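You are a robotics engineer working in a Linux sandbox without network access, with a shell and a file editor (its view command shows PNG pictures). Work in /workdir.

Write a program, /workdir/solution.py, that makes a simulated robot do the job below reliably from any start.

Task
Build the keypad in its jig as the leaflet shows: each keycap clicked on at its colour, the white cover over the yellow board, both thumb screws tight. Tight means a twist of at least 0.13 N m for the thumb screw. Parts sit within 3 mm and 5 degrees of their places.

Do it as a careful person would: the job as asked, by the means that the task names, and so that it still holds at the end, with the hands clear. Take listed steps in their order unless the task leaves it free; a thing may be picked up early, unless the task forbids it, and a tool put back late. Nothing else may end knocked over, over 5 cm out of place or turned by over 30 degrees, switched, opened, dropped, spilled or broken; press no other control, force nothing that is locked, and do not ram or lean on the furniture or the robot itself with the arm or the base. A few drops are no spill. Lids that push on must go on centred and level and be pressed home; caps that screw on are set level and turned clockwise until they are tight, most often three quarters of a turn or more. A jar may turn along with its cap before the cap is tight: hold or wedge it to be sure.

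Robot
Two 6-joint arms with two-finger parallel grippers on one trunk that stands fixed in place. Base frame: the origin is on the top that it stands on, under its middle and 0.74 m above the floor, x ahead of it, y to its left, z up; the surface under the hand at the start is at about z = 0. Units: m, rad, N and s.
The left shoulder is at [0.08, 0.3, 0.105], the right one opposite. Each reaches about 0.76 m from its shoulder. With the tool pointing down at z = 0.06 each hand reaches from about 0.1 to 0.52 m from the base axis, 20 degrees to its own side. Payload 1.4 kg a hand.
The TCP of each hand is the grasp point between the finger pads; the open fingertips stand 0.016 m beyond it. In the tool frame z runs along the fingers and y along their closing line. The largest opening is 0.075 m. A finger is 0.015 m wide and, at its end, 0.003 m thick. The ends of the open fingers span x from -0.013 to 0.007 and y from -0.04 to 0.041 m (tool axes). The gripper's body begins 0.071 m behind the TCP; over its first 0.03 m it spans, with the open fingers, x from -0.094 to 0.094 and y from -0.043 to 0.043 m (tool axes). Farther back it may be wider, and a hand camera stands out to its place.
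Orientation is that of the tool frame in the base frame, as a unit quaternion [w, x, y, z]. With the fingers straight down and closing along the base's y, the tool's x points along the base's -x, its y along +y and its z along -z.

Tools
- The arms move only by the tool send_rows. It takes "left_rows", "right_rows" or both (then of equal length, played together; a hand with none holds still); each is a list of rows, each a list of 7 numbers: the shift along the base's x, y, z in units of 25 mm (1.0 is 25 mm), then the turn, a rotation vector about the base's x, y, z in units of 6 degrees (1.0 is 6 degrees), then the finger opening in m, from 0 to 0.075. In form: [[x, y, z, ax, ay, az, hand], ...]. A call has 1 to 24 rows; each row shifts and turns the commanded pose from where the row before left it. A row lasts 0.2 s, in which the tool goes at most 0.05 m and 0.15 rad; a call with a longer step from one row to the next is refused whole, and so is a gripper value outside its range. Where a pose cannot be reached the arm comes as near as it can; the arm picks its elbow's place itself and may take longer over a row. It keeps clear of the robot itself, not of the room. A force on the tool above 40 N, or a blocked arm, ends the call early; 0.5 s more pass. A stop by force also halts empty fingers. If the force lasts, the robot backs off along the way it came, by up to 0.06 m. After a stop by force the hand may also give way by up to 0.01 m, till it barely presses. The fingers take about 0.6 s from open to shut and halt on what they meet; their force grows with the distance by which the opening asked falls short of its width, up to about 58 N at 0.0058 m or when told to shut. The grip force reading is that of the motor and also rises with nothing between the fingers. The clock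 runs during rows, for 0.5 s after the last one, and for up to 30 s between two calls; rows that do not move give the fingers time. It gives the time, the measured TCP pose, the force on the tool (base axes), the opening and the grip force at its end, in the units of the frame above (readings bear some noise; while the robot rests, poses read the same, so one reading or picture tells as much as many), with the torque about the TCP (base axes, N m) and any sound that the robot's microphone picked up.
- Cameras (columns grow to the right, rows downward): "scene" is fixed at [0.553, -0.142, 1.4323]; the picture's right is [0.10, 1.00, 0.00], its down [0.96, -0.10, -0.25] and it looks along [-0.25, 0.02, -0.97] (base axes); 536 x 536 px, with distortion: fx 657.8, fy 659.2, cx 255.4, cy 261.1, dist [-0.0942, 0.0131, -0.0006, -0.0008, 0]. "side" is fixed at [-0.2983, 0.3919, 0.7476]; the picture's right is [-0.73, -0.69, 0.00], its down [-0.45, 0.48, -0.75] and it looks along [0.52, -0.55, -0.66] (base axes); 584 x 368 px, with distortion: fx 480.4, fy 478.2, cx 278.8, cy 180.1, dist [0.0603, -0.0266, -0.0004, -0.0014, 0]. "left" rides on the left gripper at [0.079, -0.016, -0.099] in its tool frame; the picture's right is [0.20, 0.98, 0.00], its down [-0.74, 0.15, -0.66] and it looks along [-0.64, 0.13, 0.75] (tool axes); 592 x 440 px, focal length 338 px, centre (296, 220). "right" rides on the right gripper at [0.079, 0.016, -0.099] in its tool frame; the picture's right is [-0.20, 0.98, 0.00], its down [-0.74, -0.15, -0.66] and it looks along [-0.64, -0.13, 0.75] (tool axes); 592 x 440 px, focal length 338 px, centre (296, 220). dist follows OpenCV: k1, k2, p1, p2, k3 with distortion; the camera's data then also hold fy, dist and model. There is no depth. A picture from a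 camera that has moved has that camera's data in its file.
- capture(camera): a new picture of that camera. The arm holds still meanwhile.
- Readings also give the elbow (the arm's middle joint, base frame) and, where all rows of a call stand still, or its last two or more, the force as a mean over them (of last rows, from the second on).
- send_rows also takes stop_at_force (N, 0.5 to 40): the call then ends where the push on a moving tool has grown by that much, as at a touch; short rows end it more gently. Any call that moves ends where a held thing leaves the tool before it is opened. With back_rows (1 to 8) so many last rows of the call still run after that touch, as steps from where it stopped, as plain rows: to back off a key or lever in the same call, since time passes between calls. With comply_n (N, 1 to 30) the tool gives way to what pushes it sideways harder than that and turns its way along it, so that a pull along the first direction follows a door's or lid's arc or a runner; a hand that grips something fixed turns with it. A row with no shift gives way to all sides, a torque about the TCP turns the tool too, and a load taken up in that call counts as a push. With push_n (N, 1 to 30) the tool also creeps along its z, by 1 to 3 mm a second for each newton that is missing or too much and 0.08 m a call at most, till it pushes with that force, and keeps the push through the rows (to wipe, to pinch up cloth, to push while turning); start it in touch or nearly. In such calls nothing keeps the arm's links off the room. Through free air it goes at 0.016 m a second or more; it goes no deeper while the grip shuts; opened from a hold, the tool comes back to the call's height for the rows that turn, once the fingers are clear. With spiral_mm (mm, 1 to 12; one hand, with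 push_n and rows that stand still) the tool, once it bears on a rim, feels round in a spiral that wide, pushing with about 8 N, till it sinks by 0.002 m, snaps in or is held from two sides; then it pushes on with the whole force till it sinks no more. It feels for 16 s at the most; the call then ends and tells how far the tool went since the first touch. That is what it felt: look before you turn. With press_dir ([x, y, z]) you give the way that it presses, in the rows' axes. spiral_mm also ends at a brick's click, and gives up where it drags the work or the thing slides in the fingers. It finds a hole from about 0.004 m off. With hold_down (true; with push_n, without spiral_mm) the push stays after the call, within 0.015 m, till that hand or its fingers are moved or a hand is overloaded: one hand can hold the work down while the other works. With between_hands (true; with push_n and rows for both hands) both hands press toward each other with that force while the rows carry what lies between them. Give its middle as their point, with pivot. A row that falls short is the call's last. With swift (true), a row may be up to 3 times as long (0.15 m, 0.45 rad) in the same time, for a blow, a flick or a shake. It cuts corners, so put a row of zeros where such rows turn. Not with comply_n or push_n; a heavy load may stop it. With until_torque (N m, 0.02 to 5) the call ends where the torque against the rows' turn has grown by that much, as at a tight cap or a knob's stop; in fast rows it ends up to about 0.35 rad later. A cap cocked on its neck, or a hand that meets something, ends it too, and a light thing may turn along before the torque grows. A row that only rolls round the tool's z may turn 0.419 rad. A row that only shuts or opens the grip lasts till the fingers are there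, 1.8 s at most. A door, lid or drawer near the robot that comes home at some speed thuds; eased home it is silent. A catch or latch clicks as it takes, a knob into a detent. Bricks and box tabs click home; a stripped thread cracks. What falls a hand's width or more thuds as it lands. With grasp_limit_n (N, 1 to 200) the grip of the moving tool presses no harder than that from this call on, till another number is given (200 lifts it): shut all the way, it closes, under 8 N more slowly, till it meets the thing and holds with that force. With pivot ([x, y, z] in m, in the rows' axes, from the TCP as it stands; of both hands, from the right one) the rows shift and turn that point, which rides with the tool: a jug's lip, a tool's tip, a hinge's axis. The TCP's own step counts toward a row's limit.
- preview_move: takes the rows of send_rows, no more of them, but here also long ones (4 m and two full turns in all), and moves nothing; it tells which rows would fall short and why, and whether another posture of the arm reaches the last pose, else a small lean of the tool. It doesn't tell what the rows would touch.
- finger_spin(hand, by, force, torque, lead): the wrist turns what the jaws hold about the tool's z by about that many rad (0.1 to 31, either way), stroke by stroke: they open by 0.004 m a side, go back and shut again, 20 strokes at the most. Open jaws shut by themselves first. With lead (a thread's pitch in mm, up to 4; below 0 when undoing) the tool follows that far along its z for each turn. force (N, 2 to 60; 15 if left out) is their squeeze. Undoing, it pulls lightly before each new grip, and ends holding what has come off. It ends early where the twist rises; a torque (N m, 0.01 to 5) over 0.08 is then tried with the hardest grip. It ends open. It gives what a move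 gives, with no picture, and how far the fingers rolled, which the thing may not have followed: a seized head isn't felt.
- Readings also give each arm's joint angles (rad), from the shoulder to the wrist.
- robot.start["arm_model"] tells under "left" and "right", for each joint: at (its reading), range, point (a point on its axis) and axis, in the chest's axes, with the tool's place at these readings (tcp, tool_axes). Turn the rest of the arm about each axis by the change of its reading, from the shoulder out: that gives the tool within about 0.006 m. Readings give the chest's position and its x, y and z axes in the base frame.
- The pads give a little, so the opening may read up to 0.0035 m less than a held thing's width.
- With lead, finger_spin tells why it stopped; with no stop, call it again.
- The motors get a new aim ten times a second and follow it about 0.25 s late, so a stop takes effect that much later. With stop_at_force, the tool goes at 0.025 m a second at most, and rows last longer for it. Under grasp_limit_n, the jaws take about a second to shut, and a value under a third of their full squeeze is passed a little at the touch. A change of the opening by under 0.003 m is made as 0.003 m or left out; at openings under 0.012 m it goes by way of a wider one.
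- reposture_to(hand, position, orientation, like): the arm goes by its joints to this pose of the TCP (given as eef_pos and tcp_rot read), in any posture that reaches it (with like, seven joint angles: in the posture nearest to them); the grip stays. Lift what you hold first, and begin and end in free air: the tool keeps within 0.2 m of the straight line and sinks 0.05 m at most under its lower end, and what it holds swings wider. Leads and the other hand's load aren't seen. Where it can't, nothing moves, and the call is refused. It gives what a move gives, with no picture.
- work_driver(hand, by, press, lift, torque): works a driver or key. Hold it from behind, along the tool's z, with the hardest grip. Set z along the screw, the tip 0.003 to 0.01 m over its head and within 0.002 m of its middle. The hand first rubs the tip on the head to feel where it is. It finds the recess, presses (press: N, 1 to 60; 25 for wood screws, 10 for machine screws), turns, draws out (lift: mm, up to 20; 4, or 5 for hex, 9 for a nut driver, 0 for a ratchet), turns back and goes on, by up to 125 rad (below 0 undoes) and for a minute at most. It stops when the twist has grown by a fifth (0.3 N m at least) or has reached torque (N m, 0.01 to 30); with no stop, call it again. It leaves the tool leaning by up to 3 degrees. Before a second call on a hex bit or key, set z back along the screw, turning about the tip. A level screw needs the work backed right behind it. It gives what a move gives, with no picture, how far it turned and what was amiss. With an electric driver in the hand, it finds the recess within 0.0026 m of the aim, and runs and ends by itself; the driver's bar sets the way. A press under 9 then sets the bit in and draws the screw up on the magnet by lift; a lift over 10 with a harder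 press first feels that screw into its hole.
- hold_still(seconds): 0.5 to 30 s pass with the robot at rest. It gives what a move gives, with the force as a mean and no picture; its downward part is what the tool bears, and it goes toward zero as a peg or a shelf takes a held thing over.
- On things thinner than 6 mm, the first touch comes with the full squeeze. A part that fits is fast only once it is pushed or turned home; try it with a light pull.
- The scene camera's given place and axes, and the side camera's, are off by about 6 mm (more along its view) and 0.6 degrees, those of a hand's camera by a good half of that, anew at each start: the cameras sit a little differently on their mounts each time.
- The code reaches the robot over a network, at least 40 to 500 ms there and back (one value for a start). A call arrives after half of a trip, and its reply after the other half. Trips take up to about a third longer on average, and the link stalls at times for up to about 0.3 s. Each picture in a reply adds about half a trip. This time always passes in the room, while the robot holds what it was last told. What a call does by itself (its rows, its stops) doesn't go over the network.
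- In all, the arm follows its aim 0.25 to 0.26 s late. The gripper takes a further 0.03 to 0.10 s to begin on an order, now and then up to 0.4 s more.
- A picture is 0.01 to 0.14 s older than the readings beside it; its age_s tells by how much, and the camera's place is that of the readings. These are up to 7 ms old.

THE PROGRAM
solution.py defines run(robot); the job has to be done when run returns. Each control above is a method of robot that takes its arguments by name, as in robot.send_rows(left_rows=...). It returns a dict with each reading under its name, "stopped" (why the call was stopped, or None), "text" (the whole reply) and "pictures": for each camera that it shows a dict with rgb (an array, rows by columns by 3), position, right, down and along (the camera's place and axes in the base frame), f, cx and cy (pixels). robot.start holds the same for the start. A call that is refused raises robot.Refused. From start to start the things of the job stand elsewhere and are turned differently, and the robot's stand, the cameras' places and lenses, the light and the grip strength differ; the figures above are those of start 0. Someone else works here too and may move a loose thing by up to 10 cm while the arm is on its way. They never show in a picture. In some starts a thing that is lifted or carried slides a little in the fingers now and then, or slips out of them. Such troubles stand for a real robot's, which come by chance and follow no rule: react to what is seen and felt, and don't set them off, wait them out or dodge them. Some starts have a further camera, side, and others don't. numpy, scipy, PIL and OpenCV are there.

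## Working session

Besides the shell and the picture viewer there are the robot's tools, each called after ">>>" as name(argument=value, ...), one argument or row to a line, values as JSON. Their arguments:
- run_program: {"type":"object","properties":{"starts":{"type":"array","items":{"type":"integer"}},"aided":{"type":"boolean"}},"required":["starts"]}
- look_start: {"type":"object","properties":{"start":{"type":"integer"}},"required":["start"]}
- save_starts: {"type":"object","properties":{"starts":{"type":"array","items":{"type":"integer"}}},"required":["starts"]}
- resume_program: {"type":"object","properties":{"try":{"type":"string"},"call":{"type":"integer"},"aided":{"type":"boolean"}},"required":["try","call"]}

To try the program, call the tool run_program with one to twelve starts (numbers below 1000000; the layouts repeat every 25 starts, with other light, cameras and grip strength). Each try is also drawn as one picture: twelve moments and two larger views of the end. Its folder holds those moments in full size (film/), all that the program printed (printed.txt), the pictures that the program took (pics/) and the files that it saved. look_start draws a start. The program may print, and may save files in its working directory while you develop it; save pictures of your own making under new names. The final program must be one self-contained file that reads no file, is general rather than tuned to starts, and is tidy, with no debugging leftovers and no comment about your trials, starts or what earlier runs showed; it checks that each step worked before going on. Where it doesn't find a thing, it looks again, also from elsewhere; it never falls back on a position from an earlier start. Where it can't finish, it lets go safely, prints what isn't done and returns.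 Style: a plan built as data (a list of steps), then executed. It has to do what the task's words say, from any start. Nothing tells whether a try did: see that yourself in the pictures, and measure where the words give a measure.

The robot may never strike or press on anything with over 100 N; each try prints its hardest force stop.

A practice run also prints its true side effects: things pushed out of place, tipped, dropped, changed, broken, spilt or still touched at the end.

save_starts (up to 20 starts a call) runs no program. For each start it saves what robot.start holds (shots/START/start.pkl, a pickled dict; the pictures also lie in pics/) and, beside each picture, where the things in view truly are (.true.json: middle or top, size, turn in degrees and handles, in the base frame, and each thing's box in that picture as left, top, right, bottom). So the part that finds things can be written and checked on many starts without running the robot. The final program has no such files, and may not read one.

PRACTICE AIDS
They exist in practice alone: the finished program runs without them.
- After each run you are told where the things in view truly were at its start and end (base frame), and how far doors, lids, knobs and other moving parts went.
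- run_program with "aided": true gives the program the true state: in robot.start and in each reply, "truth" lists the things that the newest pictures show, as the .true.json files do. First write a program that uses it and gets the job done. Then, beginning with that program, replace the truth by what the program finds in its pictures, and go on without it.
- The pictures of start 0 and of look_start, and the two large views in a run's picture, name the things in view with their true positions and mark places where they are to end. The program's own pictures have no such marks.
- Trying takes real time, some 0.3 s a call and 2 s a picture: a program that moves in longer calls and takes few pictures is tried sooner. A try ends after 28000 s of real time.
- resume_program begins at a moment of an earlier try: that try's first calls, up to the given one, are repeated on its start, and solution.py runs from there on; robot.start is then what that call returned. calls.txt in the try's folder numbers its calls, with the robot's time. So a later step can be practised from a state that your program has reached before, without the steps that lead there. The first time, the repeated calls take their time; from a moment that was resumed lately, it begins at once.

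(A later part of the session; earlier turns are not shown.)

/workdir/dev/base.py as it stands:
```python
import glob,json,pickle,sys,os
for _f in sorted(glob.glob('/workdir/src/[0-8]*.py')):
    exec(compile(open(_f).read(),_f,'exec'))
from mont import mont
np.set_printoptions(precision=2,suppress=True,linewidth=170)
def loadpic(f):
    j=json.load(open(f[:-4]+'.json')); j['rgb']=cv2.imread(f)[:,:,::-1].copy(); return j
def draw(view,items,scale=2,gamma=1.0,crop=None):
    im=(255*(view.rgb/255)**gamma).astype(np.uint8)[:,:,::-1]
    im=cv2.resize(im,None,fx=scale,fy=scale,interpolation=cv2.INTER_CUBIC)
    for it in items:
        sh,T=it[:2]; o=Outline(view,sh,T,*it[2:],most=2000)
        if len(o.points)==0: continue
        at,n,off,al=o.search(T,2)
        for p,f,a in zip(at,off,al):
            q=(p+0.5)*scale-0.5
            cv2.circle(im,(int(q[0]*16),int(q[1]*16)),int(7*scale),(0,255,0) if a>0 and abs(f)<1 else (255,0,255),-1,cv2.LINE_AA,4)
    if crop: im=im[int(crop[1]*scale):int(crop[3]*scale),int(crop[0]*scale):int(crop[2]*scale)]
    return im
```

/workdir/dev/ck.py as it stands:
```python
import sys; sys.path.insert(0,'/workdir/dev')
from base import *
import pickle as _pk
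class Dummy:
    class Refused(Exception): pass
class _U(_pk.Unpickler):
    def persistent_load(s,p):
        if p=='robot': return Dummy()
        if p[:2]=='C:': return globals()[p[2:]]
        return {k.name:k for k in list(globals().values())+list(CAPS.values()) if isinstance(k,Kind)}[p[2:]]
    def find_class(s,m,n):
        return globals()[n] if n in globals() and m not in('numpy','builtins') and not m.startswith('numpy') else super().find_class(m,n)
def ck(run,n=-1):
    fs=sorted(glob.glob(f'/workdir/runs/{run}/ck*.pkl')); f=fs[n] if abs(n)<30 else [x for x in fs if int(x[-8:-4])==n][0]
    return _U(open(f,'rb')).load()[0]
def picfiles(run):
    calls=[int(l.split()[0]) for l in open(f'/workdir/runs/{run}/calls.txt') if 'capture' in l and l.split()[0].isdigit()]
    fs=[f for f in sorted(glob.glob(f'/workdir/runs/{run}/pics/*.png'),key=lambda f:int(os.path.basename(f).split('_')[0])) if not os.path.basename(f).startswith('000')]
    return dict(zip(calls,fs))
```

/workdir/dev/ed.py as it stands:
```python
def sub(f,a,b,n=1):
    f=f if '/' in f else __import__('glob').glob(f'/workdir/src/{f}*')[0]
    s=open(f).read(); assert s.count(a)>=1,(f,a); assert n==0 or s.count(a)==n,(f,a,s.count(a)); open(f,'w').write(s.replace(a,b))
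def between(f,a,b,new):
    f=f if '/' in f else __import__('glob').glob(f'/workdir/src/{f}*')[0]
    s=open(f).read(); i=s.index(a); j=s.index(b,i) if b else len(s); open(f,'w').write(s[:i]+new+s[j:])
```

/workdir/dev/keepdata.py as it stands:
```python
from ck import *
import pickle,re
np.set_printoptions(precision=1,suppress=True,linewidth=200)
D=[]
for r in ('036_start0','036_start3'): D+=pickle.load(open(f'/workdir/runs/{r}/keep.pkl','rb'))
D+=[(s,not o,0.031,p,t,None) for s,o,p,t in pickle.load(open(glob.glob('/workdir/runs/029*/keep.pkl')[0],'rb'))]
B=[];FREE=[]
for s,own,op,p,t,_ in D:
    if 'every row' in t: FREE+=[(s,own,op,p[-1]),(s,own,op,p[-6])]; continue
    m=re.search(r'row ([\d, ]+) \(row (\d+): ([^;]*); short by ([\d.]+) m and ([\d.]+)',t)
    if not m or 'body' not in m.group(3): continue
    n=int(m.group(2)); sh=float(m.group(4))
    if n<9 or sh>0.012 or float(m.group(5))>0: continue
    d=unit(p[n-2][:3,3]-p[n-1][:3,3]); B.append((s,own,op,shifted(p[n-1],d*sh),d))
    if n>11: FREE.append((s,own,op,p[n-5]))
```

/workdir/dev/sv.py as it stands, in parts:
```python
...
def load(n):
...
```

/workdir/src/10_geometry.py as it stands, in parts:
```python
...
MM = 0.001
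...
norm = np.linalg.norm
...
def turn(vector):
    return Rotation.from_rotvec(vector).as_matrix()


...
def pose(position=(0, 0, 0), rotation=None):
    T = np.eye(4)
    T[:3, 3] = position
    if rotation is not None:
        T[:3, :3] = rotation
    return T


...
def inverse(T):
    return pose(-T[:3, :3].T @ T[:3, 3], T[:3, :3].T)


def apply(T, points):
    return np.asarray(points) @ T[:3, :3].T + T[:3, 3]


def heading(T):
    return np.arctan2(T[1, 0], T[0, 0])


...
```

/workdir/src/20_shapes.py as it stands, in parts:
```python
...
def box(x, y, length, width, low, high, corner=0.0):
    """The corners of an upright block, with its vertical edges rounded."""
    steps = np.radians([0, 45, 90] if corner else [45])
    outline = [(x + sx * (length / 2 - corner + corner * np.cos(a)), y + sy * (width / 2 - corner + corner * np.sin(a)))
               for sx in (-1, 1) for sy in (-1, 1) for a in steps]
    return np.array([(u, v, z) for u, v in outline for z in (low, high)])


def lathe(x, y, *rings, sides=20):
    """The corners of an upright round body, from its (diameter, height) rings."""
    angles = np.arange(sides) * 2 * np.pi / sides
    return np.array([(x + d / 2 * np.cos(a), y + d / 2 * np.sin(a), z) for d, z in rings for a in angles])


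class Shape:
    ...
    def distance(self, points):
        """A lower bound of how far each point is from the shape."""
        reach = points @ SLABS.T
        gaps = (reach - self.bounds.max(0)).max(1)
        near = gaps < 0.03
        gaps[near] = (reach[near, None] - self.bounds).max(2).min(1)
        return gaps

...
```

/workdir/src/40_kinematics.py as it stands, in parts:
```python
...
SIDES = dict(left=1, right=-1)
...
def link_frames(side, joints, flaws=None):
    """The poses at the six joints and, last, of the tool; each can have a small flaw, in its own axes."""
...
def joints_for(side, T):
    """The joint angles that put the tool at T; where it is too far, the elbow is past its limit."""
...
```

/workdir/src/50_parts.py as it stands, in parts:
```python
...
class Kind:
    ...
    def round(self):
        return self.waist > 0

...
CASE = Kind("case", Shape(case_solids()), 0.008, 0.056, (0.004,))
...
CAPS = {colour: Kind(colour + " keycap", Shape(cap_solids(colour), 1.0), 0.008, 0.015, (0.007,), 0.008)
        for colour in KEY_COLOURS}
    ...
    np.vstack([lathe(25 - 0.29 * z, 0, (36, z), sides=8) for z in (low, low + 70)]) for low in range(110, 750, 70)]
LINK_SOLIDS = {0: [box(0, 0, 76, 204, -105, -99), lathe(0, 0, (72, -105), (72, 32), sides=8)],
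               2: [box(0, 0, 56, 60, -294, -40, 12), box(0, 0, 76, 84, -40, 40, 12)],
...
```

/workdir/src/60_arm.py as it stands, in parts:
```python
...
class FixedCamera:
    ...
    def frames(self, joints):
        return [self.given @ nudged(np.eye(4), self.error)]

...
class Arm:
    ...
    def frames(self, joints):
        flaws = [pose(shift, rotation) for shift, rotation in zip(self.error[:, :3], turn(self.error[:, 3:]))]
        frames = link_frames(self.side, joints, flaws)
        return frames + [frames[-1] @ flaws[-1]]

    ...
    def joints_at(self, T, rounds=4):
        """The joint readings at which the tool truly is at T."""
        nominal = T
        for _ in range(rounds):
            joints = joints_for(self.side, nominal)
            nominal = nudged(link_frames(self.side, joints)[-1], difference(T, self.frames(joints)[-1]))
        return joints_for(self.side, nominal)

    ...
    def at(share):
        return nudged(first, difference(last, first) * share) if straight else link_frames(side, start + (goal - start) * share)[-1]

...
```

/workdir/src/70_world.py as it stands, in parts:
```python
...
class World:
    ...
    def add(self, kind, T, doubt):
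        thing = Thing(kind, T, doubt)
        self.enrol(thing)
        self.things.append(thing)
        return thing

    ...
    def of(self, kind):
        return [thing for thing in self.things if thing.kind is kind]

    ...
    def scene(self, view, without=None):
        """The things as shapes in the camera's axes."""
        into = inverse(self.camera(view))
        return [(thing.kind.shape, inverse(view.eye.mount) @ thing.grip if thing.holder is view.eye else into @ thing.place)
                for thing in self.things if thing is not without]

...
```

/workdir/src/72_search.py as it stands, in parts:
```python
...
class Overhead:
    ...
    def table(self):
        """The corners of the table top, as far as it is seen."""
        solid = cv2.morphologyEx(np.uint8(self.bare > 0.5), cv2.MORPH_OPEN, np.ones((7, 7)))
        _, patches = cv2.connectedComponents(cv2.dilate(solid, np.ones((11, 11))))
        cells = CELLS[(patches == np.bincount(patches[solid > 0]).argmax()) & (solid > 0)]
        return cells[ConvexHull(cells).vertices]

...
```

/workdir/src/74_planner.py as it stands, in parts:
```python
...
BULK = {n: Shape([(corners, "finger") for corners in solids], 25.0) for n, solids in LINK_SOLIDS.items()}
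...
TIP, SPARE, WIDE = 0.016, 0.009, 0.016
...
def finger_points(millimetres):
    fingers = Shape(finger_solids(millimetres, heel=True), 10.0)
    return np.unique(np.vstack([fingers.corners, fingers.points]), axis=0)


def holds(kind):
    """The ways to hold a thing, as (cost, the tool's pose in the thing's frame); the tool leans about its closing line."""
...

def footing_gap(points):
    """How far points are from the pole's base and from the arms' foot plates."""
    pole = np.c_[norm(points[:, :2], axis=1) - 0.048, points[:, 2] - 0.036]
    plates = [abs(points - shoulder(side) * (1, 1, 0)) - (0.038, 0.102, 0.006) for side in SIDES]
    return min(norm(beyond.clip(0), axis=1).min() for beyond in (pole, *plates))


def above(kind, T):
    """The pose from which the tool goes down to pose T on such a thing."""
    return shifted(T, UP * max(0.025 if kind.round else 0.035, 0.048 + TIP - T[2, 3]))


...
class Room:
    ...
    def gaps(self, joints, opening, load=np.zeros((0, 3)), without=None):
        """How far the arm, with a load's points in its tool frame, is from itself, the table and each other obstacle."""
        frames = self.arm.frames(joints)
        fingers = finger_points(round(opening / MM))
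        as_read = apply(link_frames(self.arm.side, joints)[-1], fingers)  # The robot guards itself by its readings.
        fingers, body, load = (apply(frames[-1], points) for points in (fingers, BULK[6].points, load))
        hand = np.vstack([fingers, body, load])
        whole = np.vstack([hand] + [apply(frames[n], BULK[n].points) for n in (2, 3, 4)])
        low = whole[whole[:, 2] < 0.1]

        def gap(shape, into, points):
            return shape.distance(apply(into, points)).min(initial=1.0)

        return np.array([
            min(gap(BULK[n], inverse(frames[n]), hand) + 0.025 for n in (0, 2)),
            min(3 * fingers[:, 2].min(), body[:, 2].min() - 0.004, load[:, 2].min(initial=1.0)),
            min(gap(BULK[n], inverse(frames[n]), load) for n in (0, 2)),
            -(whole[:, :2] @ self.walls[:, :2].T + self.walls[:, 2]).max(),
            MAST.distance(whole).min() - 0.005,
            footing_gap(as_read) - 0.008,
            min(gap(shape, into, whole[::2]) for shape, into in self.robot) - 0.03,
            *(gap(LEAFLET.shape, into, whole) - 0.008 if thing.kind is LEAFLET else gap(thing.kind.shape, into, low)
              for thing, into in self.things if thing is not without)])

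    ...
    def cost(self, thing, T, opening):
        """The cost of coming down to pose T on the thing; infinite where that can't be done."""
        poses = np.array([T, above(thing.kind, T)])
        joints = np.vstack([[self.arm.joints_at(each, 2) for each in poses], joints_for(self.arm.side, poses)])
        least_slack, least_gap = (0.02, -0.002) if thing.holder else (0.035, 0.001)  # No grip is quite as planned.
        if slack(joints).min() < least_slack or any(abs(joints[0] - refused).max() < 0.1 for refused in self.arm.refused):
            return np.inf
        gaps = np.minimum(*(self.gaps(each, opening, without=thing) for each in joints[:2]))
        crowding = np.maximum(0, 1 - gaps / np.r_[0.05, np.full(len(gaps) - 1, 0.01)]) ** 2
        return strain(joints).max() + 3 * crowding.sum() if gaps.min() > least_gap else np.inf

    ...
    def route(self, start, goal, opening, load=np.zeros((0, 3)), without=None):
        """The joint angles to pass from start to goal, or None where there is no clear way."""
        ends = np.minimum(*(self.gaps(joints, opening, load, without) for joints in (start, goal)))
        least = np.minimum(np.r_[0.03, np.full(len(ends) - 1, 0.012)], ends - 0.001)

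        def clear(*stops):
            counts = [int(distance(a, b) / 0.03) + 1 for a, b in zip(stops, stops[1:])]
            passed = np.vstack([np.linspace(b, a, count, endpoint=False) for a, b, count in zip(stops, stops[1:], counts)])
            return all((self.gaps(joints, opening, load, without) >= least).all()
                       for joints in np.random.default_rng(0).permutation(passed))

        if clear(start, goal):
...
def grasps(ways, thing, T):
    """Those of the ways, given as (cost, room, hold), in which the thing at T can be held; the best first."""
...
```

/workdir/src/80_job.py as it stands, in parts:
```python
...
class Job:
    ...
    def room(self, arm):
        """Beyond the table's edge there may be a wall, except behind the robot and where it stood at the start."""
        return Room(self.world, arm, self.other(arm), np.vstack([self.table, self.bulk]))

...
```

```bash
cd /workdir/dev; cat > keepfit.py <<'E'
from keepdata import *
import sys
M=np.diag([1,-1,1,1.0])
def prep(L):
    out=[]
    for s,o,op,T,*_ in L:
        T=T if s=='left' else M@T@M
        F=link_frames('left',joints_for('left',T)); out.append((op/2*1e3,[np.r_[np.c_[f[:3,:3],f[:3,3]*1e3],[[0,0,0,1]]] for f in F]))
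    return np.array([o[0] for o in out]),np.array([o[1] for o in out])
hb,Fb=prep(B); hf,Ff=prep(FREE)
H=np.r_[hb,hf]; F=np.concatenate([Fb,Ff]); isb=np.r_[np.ones(len(hb),bool),np.zeros(len(hf),bool)]
# spheres: frame, finger(0/1), x,y,z,r ; mirrored in y when sym
S=[(6,1,0,2,12,4),(6,1,0,3,-8,6),(6,1,-20,3,-10,6),(6,1,-5,8,-35,10),(6,1,-42,6,-32,8),(6,1,-80,12,-55,12),(6,1,-10,18,-58,14),(6,1,-45,18,-58,14),
   (6,2,-5,55,-78,16),(6,2,-40,55,-78,16),(6,2,-75,55,-78,16),(6,2,-5,20,-78,16),(6,2,-75,20,-78,16),(6,0,-44,0,-115,32),
   (6,0,35,0,-100,12),(6,0,60,0,-100,12),(6,0,83,-36,-100,18),(6,0,83,-10,-100,18),(6,0,83,16,-100,18),(4,0,0,0,0,30),(4,0,-62,0,0,30),(4,0,0,0,-50,30),(3,0,0,0,0,30)]
fr=np.array([s[0] for s in S]); kind=np.array([s[1] for s in S]); P=np.array([s[2:] for s in S],float)
idx=np.r_[np.arange(len(S)),np.flatnonzero(kind>0)]; sg=np.r_[np.ones(len(S)),-np.ones((kind>0).sum())]
# bodies: frame(-1 world,0 base,1,2), type, centre3, half3, r
Bd=[(-1,'cyl',0,0,18,48,0,18,8),(-1,'cyl',0,0,77,33,0,41,2),(-2,'box',0,0,300,0,0,190,18),(0,'box',0,0,-102,38,102,3,10),(0,'cyl',0,0,-70,36,0,35,8),
    (1,'box',-15,0,-10,25,40,30,10),(2,'box',0,0,-165,0,0,125,30),(2,'box',0,0,-264,0,25,0,35),(2,'box',0,0,0,0,25,0,35)]
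Q=np.array([b[2:] for b in Bd],float)
mast=pose((25,0,0),turn((0,-np.arctan(0.29),0)))
def binv(b):
    f=b[0]
    if f==-1: return np.tile(np.eye(4),(len(F),1,1))
    if f==-2: return np.tile(inverse(mast),(len(F),1,1))
    return np.linalg.inv(F[:,f])
REL=[np.einsum('nij,nkjl->nkil',binv(b),F[:,fr[idx]]) [:,:,:3].astype(np.float32) for b in Bd]
def ev(P,Q,grad=False,tau=2.0):
    p=np.tile(P[idx,:3],(len(F),1,1)); p[...,1]=(p[...,1]+H[:,None]*(kind[idx]==1))*sg; p=p.astype(np.float32)
    Ds,Gs=[],[]
    for m,b in enumerate(Bd):
        x=(REL[m][...,:3]*p[:,:,None]).sum(-1)+REL[m][...,3]-Q[m,:3].astype(np.float32)
        if b[1]=='box': e=abs(x)-abs(Q[m,3:6]); dirn=np.sign(x)
        else:
            rr=norm(x[...,:2],axis=-1)+1e-6; e=np.stack([rr-abs(Q[m,3]),np.full_like(rr,-1e3),abs(x[...,2])-abs(Q[m,5])],-1)
        ec=e.clip(0); n=norm(ec,axis=-1); ins=n==0
        Ds.append(np.where(ins,e.max(-1),n)-Q[m,6]-P[idx,3])
        if grad:
            ge=np.where(ins[...,None],e==e.max(-1,keepdims=True),ec/(n[...,None]+1e-9))
            gx=ge*dirn if b[1]=='box' else np.concatenate([x[...,:2]/rr[...,None]*ge[...,:1],ge[...,2:]*np.sign(x[...,2:])],-1)
            Gs.append((ge,gx))
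    D=np.stack(Ds,1); D[:,5:,fr[idx]<6]=999; D[:,3:5,fr[idx]<6]=999
    d=D.min((1,2))
    if not grad: return d,D
    W=np.exp(-(D-d[:,None,None])/tau); W/=W.sum((1,2),keepdims=True)
    g=np.where(isb,np.clip(d/3,-1,1),np.clip(d/3,-1,0))/np.sqrt(1+(d/15)**2)
    W*=g[:,None,None]; gP=np.zeros_like(P); gQ=np.zeros_like(Q)
    for m,(ge,gx) in enumerate(Gs):
        w=W[:,m]; gQ[m,:3]=-(w[...,None]*gx).sum((0,1)); gQ[m,3:6]=-(w[...,None]*ge).sum((0,1))*np.sign(Q[m,3:6]+1e-9); gQ[m,6]=-w.sum()
        gp=(REL[m][...,:3]*(w[...,None]*gx)[...,None]).sum((0,2)); gp[:,1]*=sg
        np.add.at(gP[:,:3],idx,gp); np.add.at(gP[:,3],idx,-w.sum(0))
    return d,gP,gQ
if __name__=='__main__':
    mP=np.zeros_like(P);vP=mP.copy();mQ=np.zeros_like(Q);vQ=mQ.copy()
    N=int(sys.argv[1])
    for it in range(N):
        d,gP,gQ=ev(P,Q,True,tau=max(0.7,6*(1-it/(0.6*N))))
        gQ[:,1]=0; gQ[[0,1,3,4],0]=0
        lr=1.0*(1-it/N)+0.05
        for X,g,m,v in((P,gP,mP,vP),(Q,gQ,mQ,vQ)):
            m*=0.8; m+=0.2*g; v*=0.97; v+=0.03*g*g; X-=lr*m/(np.sqrt(v/(1-0.97**(it+1)))+1.0)
        if it%50==0 or it==N-1: print(it,np.percentile(d[isb],[1,5,25,50,75,95,99]),(d[~isb]<-2).mean().round(3),flush=True)
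    d,D=ev(P,Q); a=D.reshape(len(D),-1).argmin(1)[isb]; cb=np.bincount(a//len(idx),minlength=len(Bd)); cs=np.bincount(idx[a%len(idx)],minlength=len(S))
    for s,p,c in zip(S,P,cs): print(s[:2],p,c)
    for b,q,c in zip(Bd,Q,cb): print(b[:2],q,c)
    np.savez('/tmp/keepfit.npz',P=P,Q=Q)
E
time python3 keepfit.py 400
```

```text
0 [-30.7 -24.4 -11.2  -1.3   6.7  17.2  28.8] 0.165
50 [-7.9 -4.5 -1.5  0.1  1.8  5.1  8.5] 0.01
100 [-8.2 -4.5 -1.9 -0.4  1.1  4.2  7.4] 0.01
150 [-7.2 -3.6 -1.1  0.2  1.5  4.6  7.7] 0.006
200 [-7.7 -3.8 -1.4 -0.1  1.1  4.   7.6] 0.008
250 [-7.5 -3.7 -1.2  0.1  1.3  4.2  7.9] 0.007
300 [-7.5 -3.6 -1.2  0.1  1.3  4.2  7.8] 0.007
350 [-7.5 -3.6 -1.1  0.1  1.3  4.1  7.7] 0.007
399 [-7.5 -3.6 -1.2  0.1  1.3  4.1  7.8] 0.007
(6, 1) [ 6.4  3.7  3.  13.7] 122
(6, 1) [  1.    5.6 -23.8  20.7] 95
(6, 1) [-19.3  15.3   7.2   4.6] 44
(6, 1) [  9.9  21.4 -33.9   8.2] 92
(6, 1) [-29.5   2.4 -31.4  26.6] 79
(6, 1) [-88.1  20.7 -61.6  19.3] 119
(6, 1) [ -2.   17.2 -56.   22.9] 157
(6, 1) [-49.8   0.3 -59.8  38.8] 109
(6, 2) [-11.3  55.  -89.9   2.2] 17
(6, 2) [-37.5  49.6 -86.4   4.4] 11
(6, 2) [-83.7  51.4 -87.    3.4] 17
(6, 2) [  1.4  31.3 -84.1  16.8] 20
(6, 2) [-74.9  19.8 -74.1  33.3] 32
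(6, 0) [ -45.7    3.  -122.1   45.5] 3
(6, 0) [  44.5   -8.4 -103.5   13.9] 1
(6, 0) [  68.3   -3.6 -101.5   11.3] 11
(6, 0) [  90.   -30.8 -111.6   15.8] 134
(6, 0) [  95.6  -15.  -115.2   18.1] 170
(6, 0) [  82.8    0.4 -119.8   11.5] 31
(4, 0) [19.8  9.8  1.6 46.8] 3
(4, 0) [-68.9   6.6   6.3  41.7] 30
(4, 0) [  8.4  -2.6 -51.2  37.7] 0
(3, 0) [ -0.1  -6.4 -12.9  47.3] 4
(-1, 'cyl') [ 0.   0.  22.3 33.1  0.  22.4  7.8] 102
(-1, 'cyl') [ 0.   0.  62.6 10.   0.  26.6 10.2] 64
(-2, 'box') [ -3.1   0.  300.4   5.2   0.  189.6   6.5] 91
(0, 'box') [  0.    0.  -81.   11.9  82.6  23.6  15.8] 465
(0, 'cyl') [  0.    0.  -71.6  29.2   0.   33.2   1.2] 1
(1, 'box') [-28.9   0.  -19.8  11.1  36.8  31.3  17.6] 33
(2, 'box') [   1.9    0.  -162.6   -4.6   -1.9  122.6   19.8] 138
(2, 'box') [  -0.4    0.  -240.6   -2.3    0.    25.6   33.4] 407
(2, 'box') [ 0.  0. -0.  0. 25.  0. 35.] 0
real	5m41.252s
user	5m18.003s
sys	0m17.052s
```

```bash
cd /workdir/dev; python3 - <<'E'
s=open('keepfit.py').read()
a=s.index('S=[(6,1'); b=s.index('fr=np.array')
s=s[:a]+'''S=[(6,1,4,4,5,12),(6,1,-15,8,2,9),(6,1,1,6,-24,20),(6,1,-29,3,-31,26),(6,1,-88,21,-62,19),(6,1,0,17,-56,23),(6,1,-50,0,-60,39),
   (6,2,-5,45,-84,12),(6,2,-80,38,-80,20),(6,0,90,-31,-112,16),(6,0,92,-10,-115,18),(4,0,-69,0,6,42)]
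'''+s[b:]
a=s.index('Bd=[('); b=s.index('Q=np.array')
s=s[:a]+'''Bd=[(-1,'box',0,0,0,0,0,15,41),(-1,'box',0,0,60,0,0,25,20),(-2,'box',-3,0,300,0,0,190,10),(0,'box',0,0,-81,12,83,24,16),
    (1,'box',-29,0,-20,11,37,31,18),(2,'box',0,0,-162,0,0,122,23),(2,'box',0,0,-240,0,0,26,35)]
'''+s[b:]
s=s.replace("gQ[:,1]=0; gQ[[0,1,3,4],0]=0","gQ[:,1]=0; gQ[[0,1,3,5,6],0]=0; gQ[[0,1,2,5,6],3:5]=0").replace("D[:,5:,fr[idx]<6]=999; D[:,3:5,fr[idx]<6]=999","D[:,3:,fr[idx]<6]=999").replace("6*(1-it","3*(1-it").replace("lr=1.0*","lr=0.7*")
open('keepfit2.py','w').write(s)
E
time python3 keepfit2.py 350
```

```text
0 [-7.8 -4.5 -1.2  0.8  3.1  8.2 13.1] 0.006
50 [-7.4 -3.9 -1.2  0.1  1.5  4.7  9.2] 0.008
100 [-7.2 -3.8 -1.3  0.1  1.5  4.5  9.4] 0.008
150 [-7.3 -3.8 -1.3  0.1  1.4  4.4  9.4] 0.008
200 [-7.4 -3.8 -1.3  0.1  1.4  4.4  9.1] 0.008
250 [-7.4 -3.8 -1.3  0.1  1.4  4.4  9.4] 0.008
300 [-7.4 -3.8 -1.3  0.1  1.4  4.4  9.4] 0.008
349 [-7.4 -3.8 -1.3  0.1  1.4  4.4  9.4] 0.008
(6, 1) [ 4.9  2.7  1.6 14.5] 139
(6, 1) [-19.5  15.1   7.3   3.7] 46
(6, 1) [  3.6  11.3 -29.4  16.6] 181
(6, 1) [-29.2   5.6 -29.   21.9] 73
(6, 1) [-87.2  19.2 -61.6  19.8] 133
(6, 1) [ -1.   18.  -57.   21.2] 152
(6, 1) [-47.4  -4.1 -61.8  42.5] 120
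(6, 2) [-12.6  29.7 -88.1  24.4] 36
(6, 2) [-66.4  10.3 -85.6  42.5] 44
(6, 0) [  90.   -30.3 -109.5   14.5] 119
(6, 0) [  89.1  -16.9 -115.3   22.8] 228
(4, 0) [-64.4   7.6   4.1  44.6] 30
(-1, 'box') [ 0.   0.   8.   0.   0.  23.  43.4] 108
(-1, 'box') [ 0.   0.  59.6  0.   0.  24.6 21.7] 64
(-2, 'box') [ -0.3   0.  300.3   0.    0.  189.7   9.1] 85
(0, 'box') [  0.    0.  -81.1  12.6  83.6  23.9  15.9] 462
(1, 'box') [-26.8   0.  -17.8  13.2  38.5  25.4  16.9] 34
(2, 'box') [   0.     0.  -161.1    0.     0.   121.1   27.1] 115
(2, 'box') [   0.     0.  -242.2    0.     0.    23.9   36.1] 433
real	2m12.397s
user	2m3.785s
sys	0m6.477s
```

```bash
cd /workdir; cat dev/tp.py; python3 - <<'E'
import json,glob
for f in sorted(glob.glob('/workdir/shots/16/pics/*scene.true.json')):
    t=json.load(open(f)); t=t['things'] if isinstance(t,dict) else t
    for x in t: print(x['name'],x.get('centre'),x.get('yaw'))
E
```

```text
import sys,time; sys.path.insert(0,'/workdir/dev')
from maps import *
class FA(Arm):
    def __init__(s,side,err): s.side,s.error,s.held,s.refused=side,err,None,[]; s.joints=s.parked=joints_for(side,pose_of(side,(0,.19,.15,np.pi,0,0)))
def f(T): return f'({T[0,3]*1e3:.0f},{T[1,3]*1e3:.0f},{np.degrees(heading(T)):.0f})'
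def g(gr,T):
    h=inverse(T)@gr.T; tip=apply(h,(0,0,TIP))
    return f'{gr.room.arm.side[0].upper()} c{gr.cost:.1f} l{np.degrees(np.arcsin(gr.T[2,0])):.0f} o{tip[0]*1e3:.0f}'
for n in [int(a) for a in sys.argv[1:] if a.isdigit()]:
    th,err,bare,table=pickle.load(open(f'/workdir/dev/worlds/{n+25}.pkl','rb'))
    arms=[FA(h,err[h]) for h in SIDES]; w=World([])
    for name,T in th: w.add(KINDS[name],T,doubt(1,1,1,1))
    if w.of(BOARD): w.add(REST,shifted(w.of(BOARD)[0].T,-UP*0.013),doubt(1,1,1,1))
    walls=np.vstack([table,[(-.25,.3),(-.25,-.3)]])
    bare=cv2.morphologyEx(np.uint8(bare),cv2.MORPH_CLOSE,np.ones((3,3)))>0
    for a,o in (arms,arms[::-1]):
        for sw in range(50,-1,-10):
            a.parked=a.joints=joints_for(a.side,pose_of(a.side,(np.radians(sw)*SIDES[a.side],.19,.15,np.pi,0,0)))
            if Room(w,a,o,walls).gaps(a.parked,0.03).min()>0.012: break
    steps=[(CASE,JIG,flat(0,0,0,.008)),(BOARD,CASE,flat(0,0,0,.018))]+[(CAPS[c],BOARD,flat(x*MM,y*MM,0,.0056)) for c,x,y in KEYS]+[(COVER,CASE,flat(0,0,0,.012))]+[(SCREW,COVER,flat(.106*e,0,0,.0165)) for e in ENDS]
    done=set(); out=[]; t0=time.time(); holes=[w.of(COVER)[0]] if w.of(COVER) else []
    for kind,base,at in steps:
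        if not w.of(base): out.append('NO '+base.name); continue
        goal=w.of(base)[0].T@at; loose=[t for t in w.of(kind) if t not in done]
        if not loose: out.append('NO '+kind.name); continue
        t=min(loose,key=lambda t:norm(t.T[:3,3]-goal[:3,3])); s=kind.name[:5]+':'
        def spots():
            return free_spots(w,t,table,bare)
        for leg in range(3):
            t1=time.time()
            try: take,place,put=plan_move([Room(w,a,o,walls) for a,o in (arms,arms[::-1])],t,goal,spots)
            except TypeError as e: s+=' FAIL'+f(t.T); break
            s+=f' {g(take,t.T)}>{put.cost:.1f}'+('' if place is goal else f(place))+(f' [{time.time()-t1:.0f}s]' if time.time()-t1>3 else ''); 
            if not kind.round or 1:
                m=np.zeros(bare.shape,np.uint8); cv2.fillConvexPoly(m,cv2.convexHull(np.int32((apply(t.T,kind.shape.corners)[:,1::-1]-CELLS[0,0,::-1])/CELL)),1); bare|=cv2.dilate(m,np.ones((15,15)))>0
            t.T=place
            if place is goal: break
        t.T=goal; done.add(t); ('v' in sys.argv or 'FAIL' in s or (leg and not kind.round) or leg>1 or put.cost>4 or (leg and kind is SCREW)) and out.append(s.replace(' l0','').replace(' l-0','').replace(' o0','').replace(' o-0',''))
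    J=Job.__new__(Job); J.world,J.arms,J.table,J.bulk=w,arms,table,walls
    for t in w.of(SCREW):
        try: a,P=J.stroke_range(t,shifted(t.T,-UP*.0015)); out.append(f'{a.side[0]}{len(P)}')
        except Trouble: out.append('NOSTROKE')
    print(n,f'{time.time()-t0:.0f}s',' | '.join(out),flush=True)
grey keypad case [0.256, 0.095, 0.016] 93.0
yellow keypad board [-0.094, -0.132, 0.019] 80.0
white keypad cover [-0.343, 0.069, 0.011] 40.0
red keycap [0.394, 0.182, 0.008] 82.0
red keycap [0.175, 0.345, 0.008] 87.0
green keycap [0.228, 0.292, 0.008] 71.0
green keycap [0.328, 0.356, 0.008] -127.0
blue keycap [0.375, 0.509, 0.008] -5.0
blue keycap [0.188, 0.307, 0.008] 159.0
orange keycap [0.287, 0.286, 0.008] -35.0
orange keycap [0.382, 0.404, 0.008] 166.0
black keycap [0.348, 0.25, 0.008] -43.0
black keycap [0.414, 0.363, 0.008] -69.0
thumb screw [0.224, 0.418, 0.017] 69.0
thumb screw [0.24, 0.459, 0.017] 69.0
screw block [0.232, 0.439, 0.007] 69.0
```

View /workdir/shots/16/pics/000_scene.png

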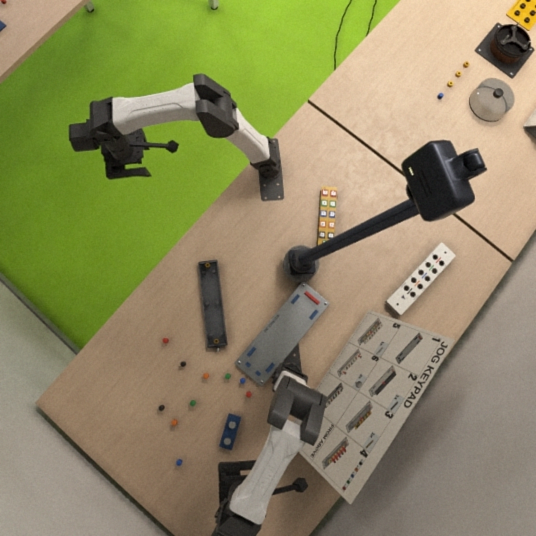

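```bash
cd /workdir; grep -l "out of reach" runs/0[23]*/log.txt | while read f; do echo $f $(grep -c "out of reach" $f); done; grep -h "out of reach" runs/03[345]*/log.txt | grep -v "robot's body" | cut -c1-260 | head; cat dev/ed.py
cd dev; cat > _e.py <<'E'
from ed import *
sub('50','''LINK_SOLIDS = {0: [box(0, 0, 76, 204, -105, -99), lathe(0, 0, (72, -105), (72, 32), sides=8)],''',
'''LINK_SOLIDS = {0: [box(0, 0, 76, 204, -105, -99), box(0, 0, 50, 194, -99, -44), lathe(0, 0, (72, -105), (72, 32), sides=8)],''')
s=open('../src/50_parts.py').read().rstrip('\n')
s+='''

# The robot stops its hand short of itself. The hand counts as balls (x, y, z, radius), and the rest as blocks
# (middle, half sizes, rounding), by the joint in whose frame they are fixed; the last two stand on the table.
FINGER_BALLS = np.array([(5, 3, 2, 14.5), (-19.5, 15, 7, 4), (4, 11, -29, 17), (-29, 6, -29, 22), (-87, 19, -62, 20),
                         (-1, 18, -57, 21), (-47, -4, -62, 42.5)]) * MM
HAND_BALLS = np.array([(-13, 30, -88, 24), (-13, -30, -88, 24), (-66, 10, -86, 42.5), (-66, -10, -86, 42.5),
                       (90, -30, -110, 14.5), (89, -17, -115, 23)]) * MM
GUARDED = [(0, (0, 0, -81), (12.5, 83.5, 24), 16), (1, (-27, 0, -18), (13, 38.5, 25), 17),
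           (2, (0, 0, -161), (0, 0, 121), 27), (2, (0, 0, -242), (0, 0, 24), 36),
           (None, (0, 0, 8), (0, 0, 23), 43.5), (None, (0, 0, 60), (0, 0, 25), 22)]
'''
open('../src/50_parts.py','w').write(s)
between('74','def footing_gap(points):','def above(','''def guard_gap(side, frames, opening):
    """How far the hand is from where the robot stops it to keep clear of itself."""
    finger = FINGER_BALLS + (0, opening / 2, 0, 0)
    balls = np.vstack([finger, finger * (1, -1, 1, 1), HAND_BALLS * (1, SIDES[side], 1, 1)])
    points, gaps = apply(frames[6], balls[:, :3]), []
    for n, middle, half, rounding in GUARDED:
        beyond = abs((points if n is None else apply(inverse(frames[n]), points)) / MM - middle) - half
        gaps.append((norm(beyond.clip(0), axis=1) - rounding) * MM - balls[:, 3])
    return np.min(gaps)


''')
sub('74','''        fingers = finger_points(round(opening / MM))
        as_read = apply(link_frames(self.arm.side, joints)[-1], fingers)  # The robot guards itself by its readings.
        fingers, body, load = (apply(frames[-1], points) for points in (fingers, BULK[6].points, load))
        hand = np.vstack([fingers, body, load])
        whole = np.vstack([hand] + [apply(frames[n], BULK[n].points) for n in (2, 3, 4)])
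''','''        fingers, body, load = (apply(frames[-1], points) for points in (finger_points(round(opening / MM)), BULK[6].points, load))
        whole = np.vstack([fingers, body, load] + [apply(frames[n], BULK[n].points) for n in (2, 3, 4)])
''')
sub('74','''            min(gap(BULK[n], inverse(frames[n]), hand) + 0.025 for n in (0, 2)),
''','''            guard_gap(self.arm.side, link_frames(self.arm.side, joints), opening) - 0.003,
            guard_gap(self.arm.side, frames, opening),
''')
sub('74','''            footing_gap(as_read) - 0.008,
''','')
sub('74','''1 - gaps / np.r_[0.05, np.full(len(gaps) - 1, 0.01)]) ** 2''','''1 - gaps / 0.012) ** 2''')
sub('74','''least = np.minimum(np.r_[0.03, np.full(len(ends) - 1, 0.012)], ends - 0.001)''','''least = np.minimum(0.012, ends - 0.001)''')
E
python3 _e.py; cat > _a.py <<'E'
from keepdata import *
g=np.array([guard_gap(s,link_frames(s,joints_for(s,T)),op) for s,o,op,T,d in B])*1e3
print(np.percentile(g,[1,5,25,50,75,85,90,95,99]))
R=pickle.load(open('/workdir/runs/035_start101/rec.pkl','rb'))
for r in R:
    if r['call'] in(70,79,88,97,99,109,121,125,129,149,194,202): print(r['call'],[round(1e3*guard_gap('left',link_frames('left',r[k]),op),1) for k in ('q','aim') for op in (0.065,0.072)])
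E
python3 _a.py; (python3 tp.py $(seq 0 12) > /tmp/tpa.txt 2>&1 &  python3 tp.py $(seq 13 24) > /tmp/tpb.txt 2>&1; wait); cat /tmp/tpa.txt /tmp/tpb.txt | cut -c1-420
```

```text
runs/028_start101/log.txt 3
runs/034_start101/log.txt 10
runs/034_start113/log.txt 9
runs/034_start143/log.txt 9
runs/035_start101/log.txt 46
 466 TROUBLE the black keycap is out of reach
 468 TROUBLE the black keycap is out of reach
 470 TROUBLE the black keycap is out of reach
 472 TROUBLE the black keycap is out of reach
 474 TROUBLE the black keycap is out of reach
 476 TROUBLE the black keycap is out of reach
 478 TROUBLE the black keycap is out of reach
 480 TROUBLE the black keycap is out of reach
 482 TROUBLE the black keycap is out of reach
 382 TROUBLE the thumb screw is out of reach
def sub(f,a,b,n=1):
    f=f if '/' in f else __import__('glob').glob(f'/workdir/src/{f}*')[0]
    s=open(f).read(); assert s.count(a)>=1,(f,a); assert n==0 or s.count(a)==n,(f,a,s.count(a)); open(f,'w').write(s.replace(a,b))
def between(f,a,b,new):
    f=f if '/' in f else __import__('glob').glob(f'/workdir/src/{f}*')[0]
    s=open(f).read(); i=s.index(a); j=s.index(b,i) if b else len(s); open(f,'w').write(s[:i]+new+s[j:])
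[-7.7 -3.9 -1.3  0.2  1.7  3.2  4.9 10.8 40.1]
70 [np.float64(2.4), np.float64(-0.7), np.float64(-0.1), np.float64(-3.6)]
79 [np.float64(3.2), np.float64(0.4), np.float64(-0.5), np.float64(-4.0)]
88 [np.float64(6.1), np.float64(3.3), np.float64(3.2), np.float64(0.8)]
97 [np.float64(-1.7), np.float64(-4.9), np.float64(-3.1), np.float64(-6.6)]
99 [np.float64(0.3), np.float64(-2.5), np.float64(-3.5), np.float64(-7.0)]
109 [np.float64(1.2), np.float64(-2.0), np.float64(-4.5), np.float64(-7.9)]
121 [np.float64(2.7), np.float64(-0.8), np.float64(-5.0), np.float64(-7.2)]
125 [np.float64(2.7), np.float64(-0.7), np.float64(6.6), np.float64(4.0)]
129 [np.float64(0.9), np.float64(-2.6), np.float64(7.4), np.float64(4.9)]
149 [np.float64(0.4), np.float64(-2.3), np.float64(0.0), np.float64(-3.3)]
194 [np.float64(0.0), np.float64(-2.7), np.float64(0.0), np.float64(-2.7)]
202 [np.float64(23.1), np.float64(21.2), np.float64(23.7), np.float64(21.9)]
0 15s r11 | r11
1 15s case: L c2.6 l-10 o30>4.1 | NO black keycap | l11 | r11
2 22s cover: L c0.7 l-10>0.7(400,540,150) L c0.2>0.7 | thumb: R c1.2>1.2(220,0,0) [4s] L c0.0>0.3 | r11 | l11
3 28s thumb: R c0.2>0.2(250,0,0) [3s] L c0.0>0.3 | l11 | l11
4 28s l11 | l11
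5 29s thumb: R c4.4 l-36>4.7 | l11 | l11
6 14s r11 | r11
7 14s r11 | r11
8 24s l11 | l11
9 36s cover: L c1.4 l-20>1.4(220,-30,120) L c0.0>0.6 | l11 | l11
10 17s cover: L c0.3 l-10>0.3(190,-120,90) R c0.3 l10>1.1 | r11 | r11
11 20s l11 | l11
12 28s l11 | l11
13 26s l11 | l11
14 26s l11 | l11
15 30s thumb: L c3.7 l-28>4.1 | l11 | l11
16 26s case: FAIL(254,86,92) | board: FAIL(-100,-132,79) | blue : FAIL(376,506,-0) | orang: L c2.7 l28>7.7 [4s] | orang: FAIL(382,401,0) | black: FAIL(414,359,0) | cover: FAIL(-347,71,39) | NOSTROKE | NOSTROKE
17 19s green: R c3.0 l28>5.3 | l11 | l11
18 13s green: R c4.3 l28>4.9 | r11 | r11
19 21s l11 | l11
20 22s l11 | l11
21 27s l6 | l4
22 24s l11 | l11
23 28s l11 | l11
24 26s l11 | l11
```

```bash
cd /workdir/dev; cat > _a.py <<'E'
from ck import *
import pickle
np.set_printoptions(precision=1,suppress=True,linewidth=200)
E=[]
for f in glob.glob('/workdir/runs/035*/rec.pkl'):
    if '101' in f: continue
    for r in pickle.load(open(f,'rb')):
        if r['want'] is not None and not r['o']: E.append(distance(r['q'],r['want']))
print(len(E),np.percentile(E,[50,90,99,99.9,100])*1e3)
def f(T): return f'({T[0,3]*1e3:.0f},{T[1,3]*1e3:.0f},{np.degrees(heading(T)):.0f})'
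import time
for run,kind in (('035_start101',CAPS['black']),('035_start143',CAPS['green']),('035_start101',CASE)):
    job=ck(run,2); w=job.world
    for a in job.arms: a.refused=[]
    for t in w.of(kind):
        rooms=[job.room(a) for a in job.arms]; t0=time.time()
        G=grasps([(c,r,h) for c,h in holds(kind) for r in rooms],t,t.T)
        print(run,kind.name,f(t.T),f'{time.time()-t0:.1f}s')
        for g in G[:5]:
            a=g.room.arm; print('   ',a.side,round(g.cost,1),np.degrees(a.joints_at(g.T)).round(),g.room.gaps(a.joints_at(g.T),kind.width+SPARE,without=t)[:3]*1e3,g.room.gaps(a.joints_at(above(kind,g.T)),kind.width+SPARE,without=t)[:3]*1e3)
E
python3 _a.py; grep -n -E "pick black|put black|SEATED black" ../runs/035_start101/log.txt | tail -8 | cut -c1-200;  grep -E "pick green|SEATED green" ../runs/035_start143/log.txt | tail -4 | cut -c1-200; grep -B6 -A3 "does not get down" ../runs/035_start165/log.txt | cut -c1-220
```

```text
1676 [ 4.8  9.9 20.  32.6 40.6]
035_start101 black keycap (359,-410,-0) 0.1s
    right 0.0 [-19.  22. 101.  57.   1.  -4.] [122.5 125.   20.4] [113.  115.6 120. ]
    right 0.3 [-19.  32.  89.  69.   2.  -4.] [114.  116.5  20.3] [ 99.6 102.2 103.5]
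    right 0.3 [-20.  13. 113.  45.   0.  -5.] [112.3 114.9  20.4] [113.1 115.9 117.4]
    right 1.4 [-20.   4. 124.  32.  -1.  -5.] [102.1 104.7  20.5] [102.1 104.7 101.1]
    right 1.4 [ -5.  30.  96.  67.  16. -48.] [152.9 156.1  20.3] [143.4 146.7  85.6]
035_start101 black keycap (138,-311,0) 0.7s
    right 4.9 [-32.   9. 137.  69.  -6.  11.] [ 8.8 12.6 14.5] [ 7.4 10.1 55.6]
    right 5.0 [-30.   0. 140.  67.  -5.  13.] [ 3.1  6.7 20.2] [ 3.8  6.4 70.7]
035_start143 green keycap (285,-443,-0) 0.0s
    right 0.0 [-32.  12. 115.  54.  -0.  -1.] [80.6 83.5 20.4] [ 85.1  88.1 120. ]
    right 0.3 [-32.  22. 105.  65.   0.  -1.] [92.1 95.1 20.3] [ 84.6  87.6 103.5]
    right 0.3 [-33.   3. 125.  44.  -1.  -1.] [67.2 70.1 20.4] [ 69.9  72.8 117.4]
    right 1.4 [-33.  -7. 135.  34.  -1.  -2.] [49.4 52.4 20.4] [ 55.5  58.5 101.1]
    right 1.4 [-24.  29.  98.  72.   7. -21.] [93.9 98.2 20.2] [84.2 88.6 85.6]
035_start143 green keycap (132,-262,0) 0.8s
    right 5.9 [ -0.  10. 137.  69. -10.  13.] [16.1 16.4 14.5] [ 7.1  9.5 55.6]
    right 6.3 [  1.   0. 141.  67.  -9.  16.] [11.5 11.7 20.2] [ 1.6  4.2 70.7]
035_start101 case (106,145,-154) 0.7s
    left 1.2 [-37. -14. 144.  55.  11. -62.] [ 8.2 14.1 11.3] [ 16.   21.6 103.4]
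    left 1.6 [-39. -17. 144.  54.   2. -64.] [20.6 26.8 11.4] [ 28.5  35.1 120. ]
    left 1.9 [-30.  -6. 142.  56.  18. -53.] [14.1 19.5 11.2] [18.3 23.1 85.6]
    left 1.9 [-31. -11. 141.  55.  10. -55.] [27.6 33.3 11.3] [ 31.2  37.1 103.4]
    left 1.9 [-49. -22. 145.  55.  -8. -74.] [14.1 20.2 11.4] [ 26.2  33.3 117.3]
570: 737  pick black keycap [138.6 -309.8 0.0 yaw -90.0 tilt 0.0] right cost 4.0 lean -20
573: 738  pick black keycap [138.6 -309.8 0.0 yaw 15.0 tilt 0.0] right cost 3.9 lean 20
576: 739  pick black keycap [138.6 -309.8 0.0 yaw 0.0 tilt 0.0] right cost 4.0 lean 20
581: 747  put black keycap [277.3 -33.6 31.8 yaw -90.1 tilt 0.0] 0.0048 cost 0.4 tool x [-0.47, 0.81, 0.35]
586: 754    SEATED black keycap 0.0048
589: 756  pick black keycap [359.5 -408.9 0.0 yaw 0.0 tilt 0.0] right cost 0.0 lean 0
594: 764  put black keycap [302.2 -33.6 31.8 yaw -90.1 tilt 0.0] 0.0048 cost 1.8 tool x [-0.97, 0.25, 0.01]
599: 771    SEATED black keycap 0.0048
 252  pick green keycap [131.7 -262.3 -0.0 yaw 30.0 tilt 0.0] right cost 3.8 lean 20
 267    SEATED green keycap 0.0048
 269  pick green keycap [285.1 -442.7 -0.0 yaw -0.0 tilt 0.0] right cost 0.0 lean -0
 285    SEATED green keycap 0.0048
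  95    contact [-1.2  0.4 -1. ][-0.1  0.   0. ] [-0.3 -1.6 -0.7]
  95    SEATED red keycap 0.0
  97  pick red keycap [218.8 0.4 0.0 yaw 60.1 tilt 0.0] left cost 0.0 lean 0
 102    look jig 0.72 case 0.81 board 0.87 red k 1.00 green 1.00 [219.0 0.4 -0.0 yaw -59.9 tilt 0.0] TRUE [222.0 6.0 0.0 yaw -116.0 tilt 0.0] 0
 104    look jig 0.76 case 0.81 board 0.87 red k 1.00 green 1.00 [219.1 0.6 -0.0 yaw -59.9 tilt 0.0] TRUE [222.0 6.0 0.0 yaw -116.0 tilt 0.0] 0
 107    lowered [-3.7  4.3 -0.4][0.2 0.1 0.3] [-0.7  0.3 -0.4]
 110 TROUBLE the left arm does not get down to the red keycap
 111  pick red keycap [219.1 0.6 -0.0 yaw -59.9 tilt 0.0] left cost 0.0 lean 0
 114    look jig 0.81 case 0.79 board 0.89 red k 1.00 [218.3 0.6 -0.0 yaw -74.9 tilt 0.0] TRUE [222.0 6.0 0.0 yaw -116.0 tilt 0.0] 0
 116    look jig 0.85 case 0.79 board 0.89 red k 1.00 [218.3 0.6 -0.0 yaw -74.9 tilt 0.0] TRUE [222.0 6.0 0.0 yaw -116.0 tilt 0.0] 0
```

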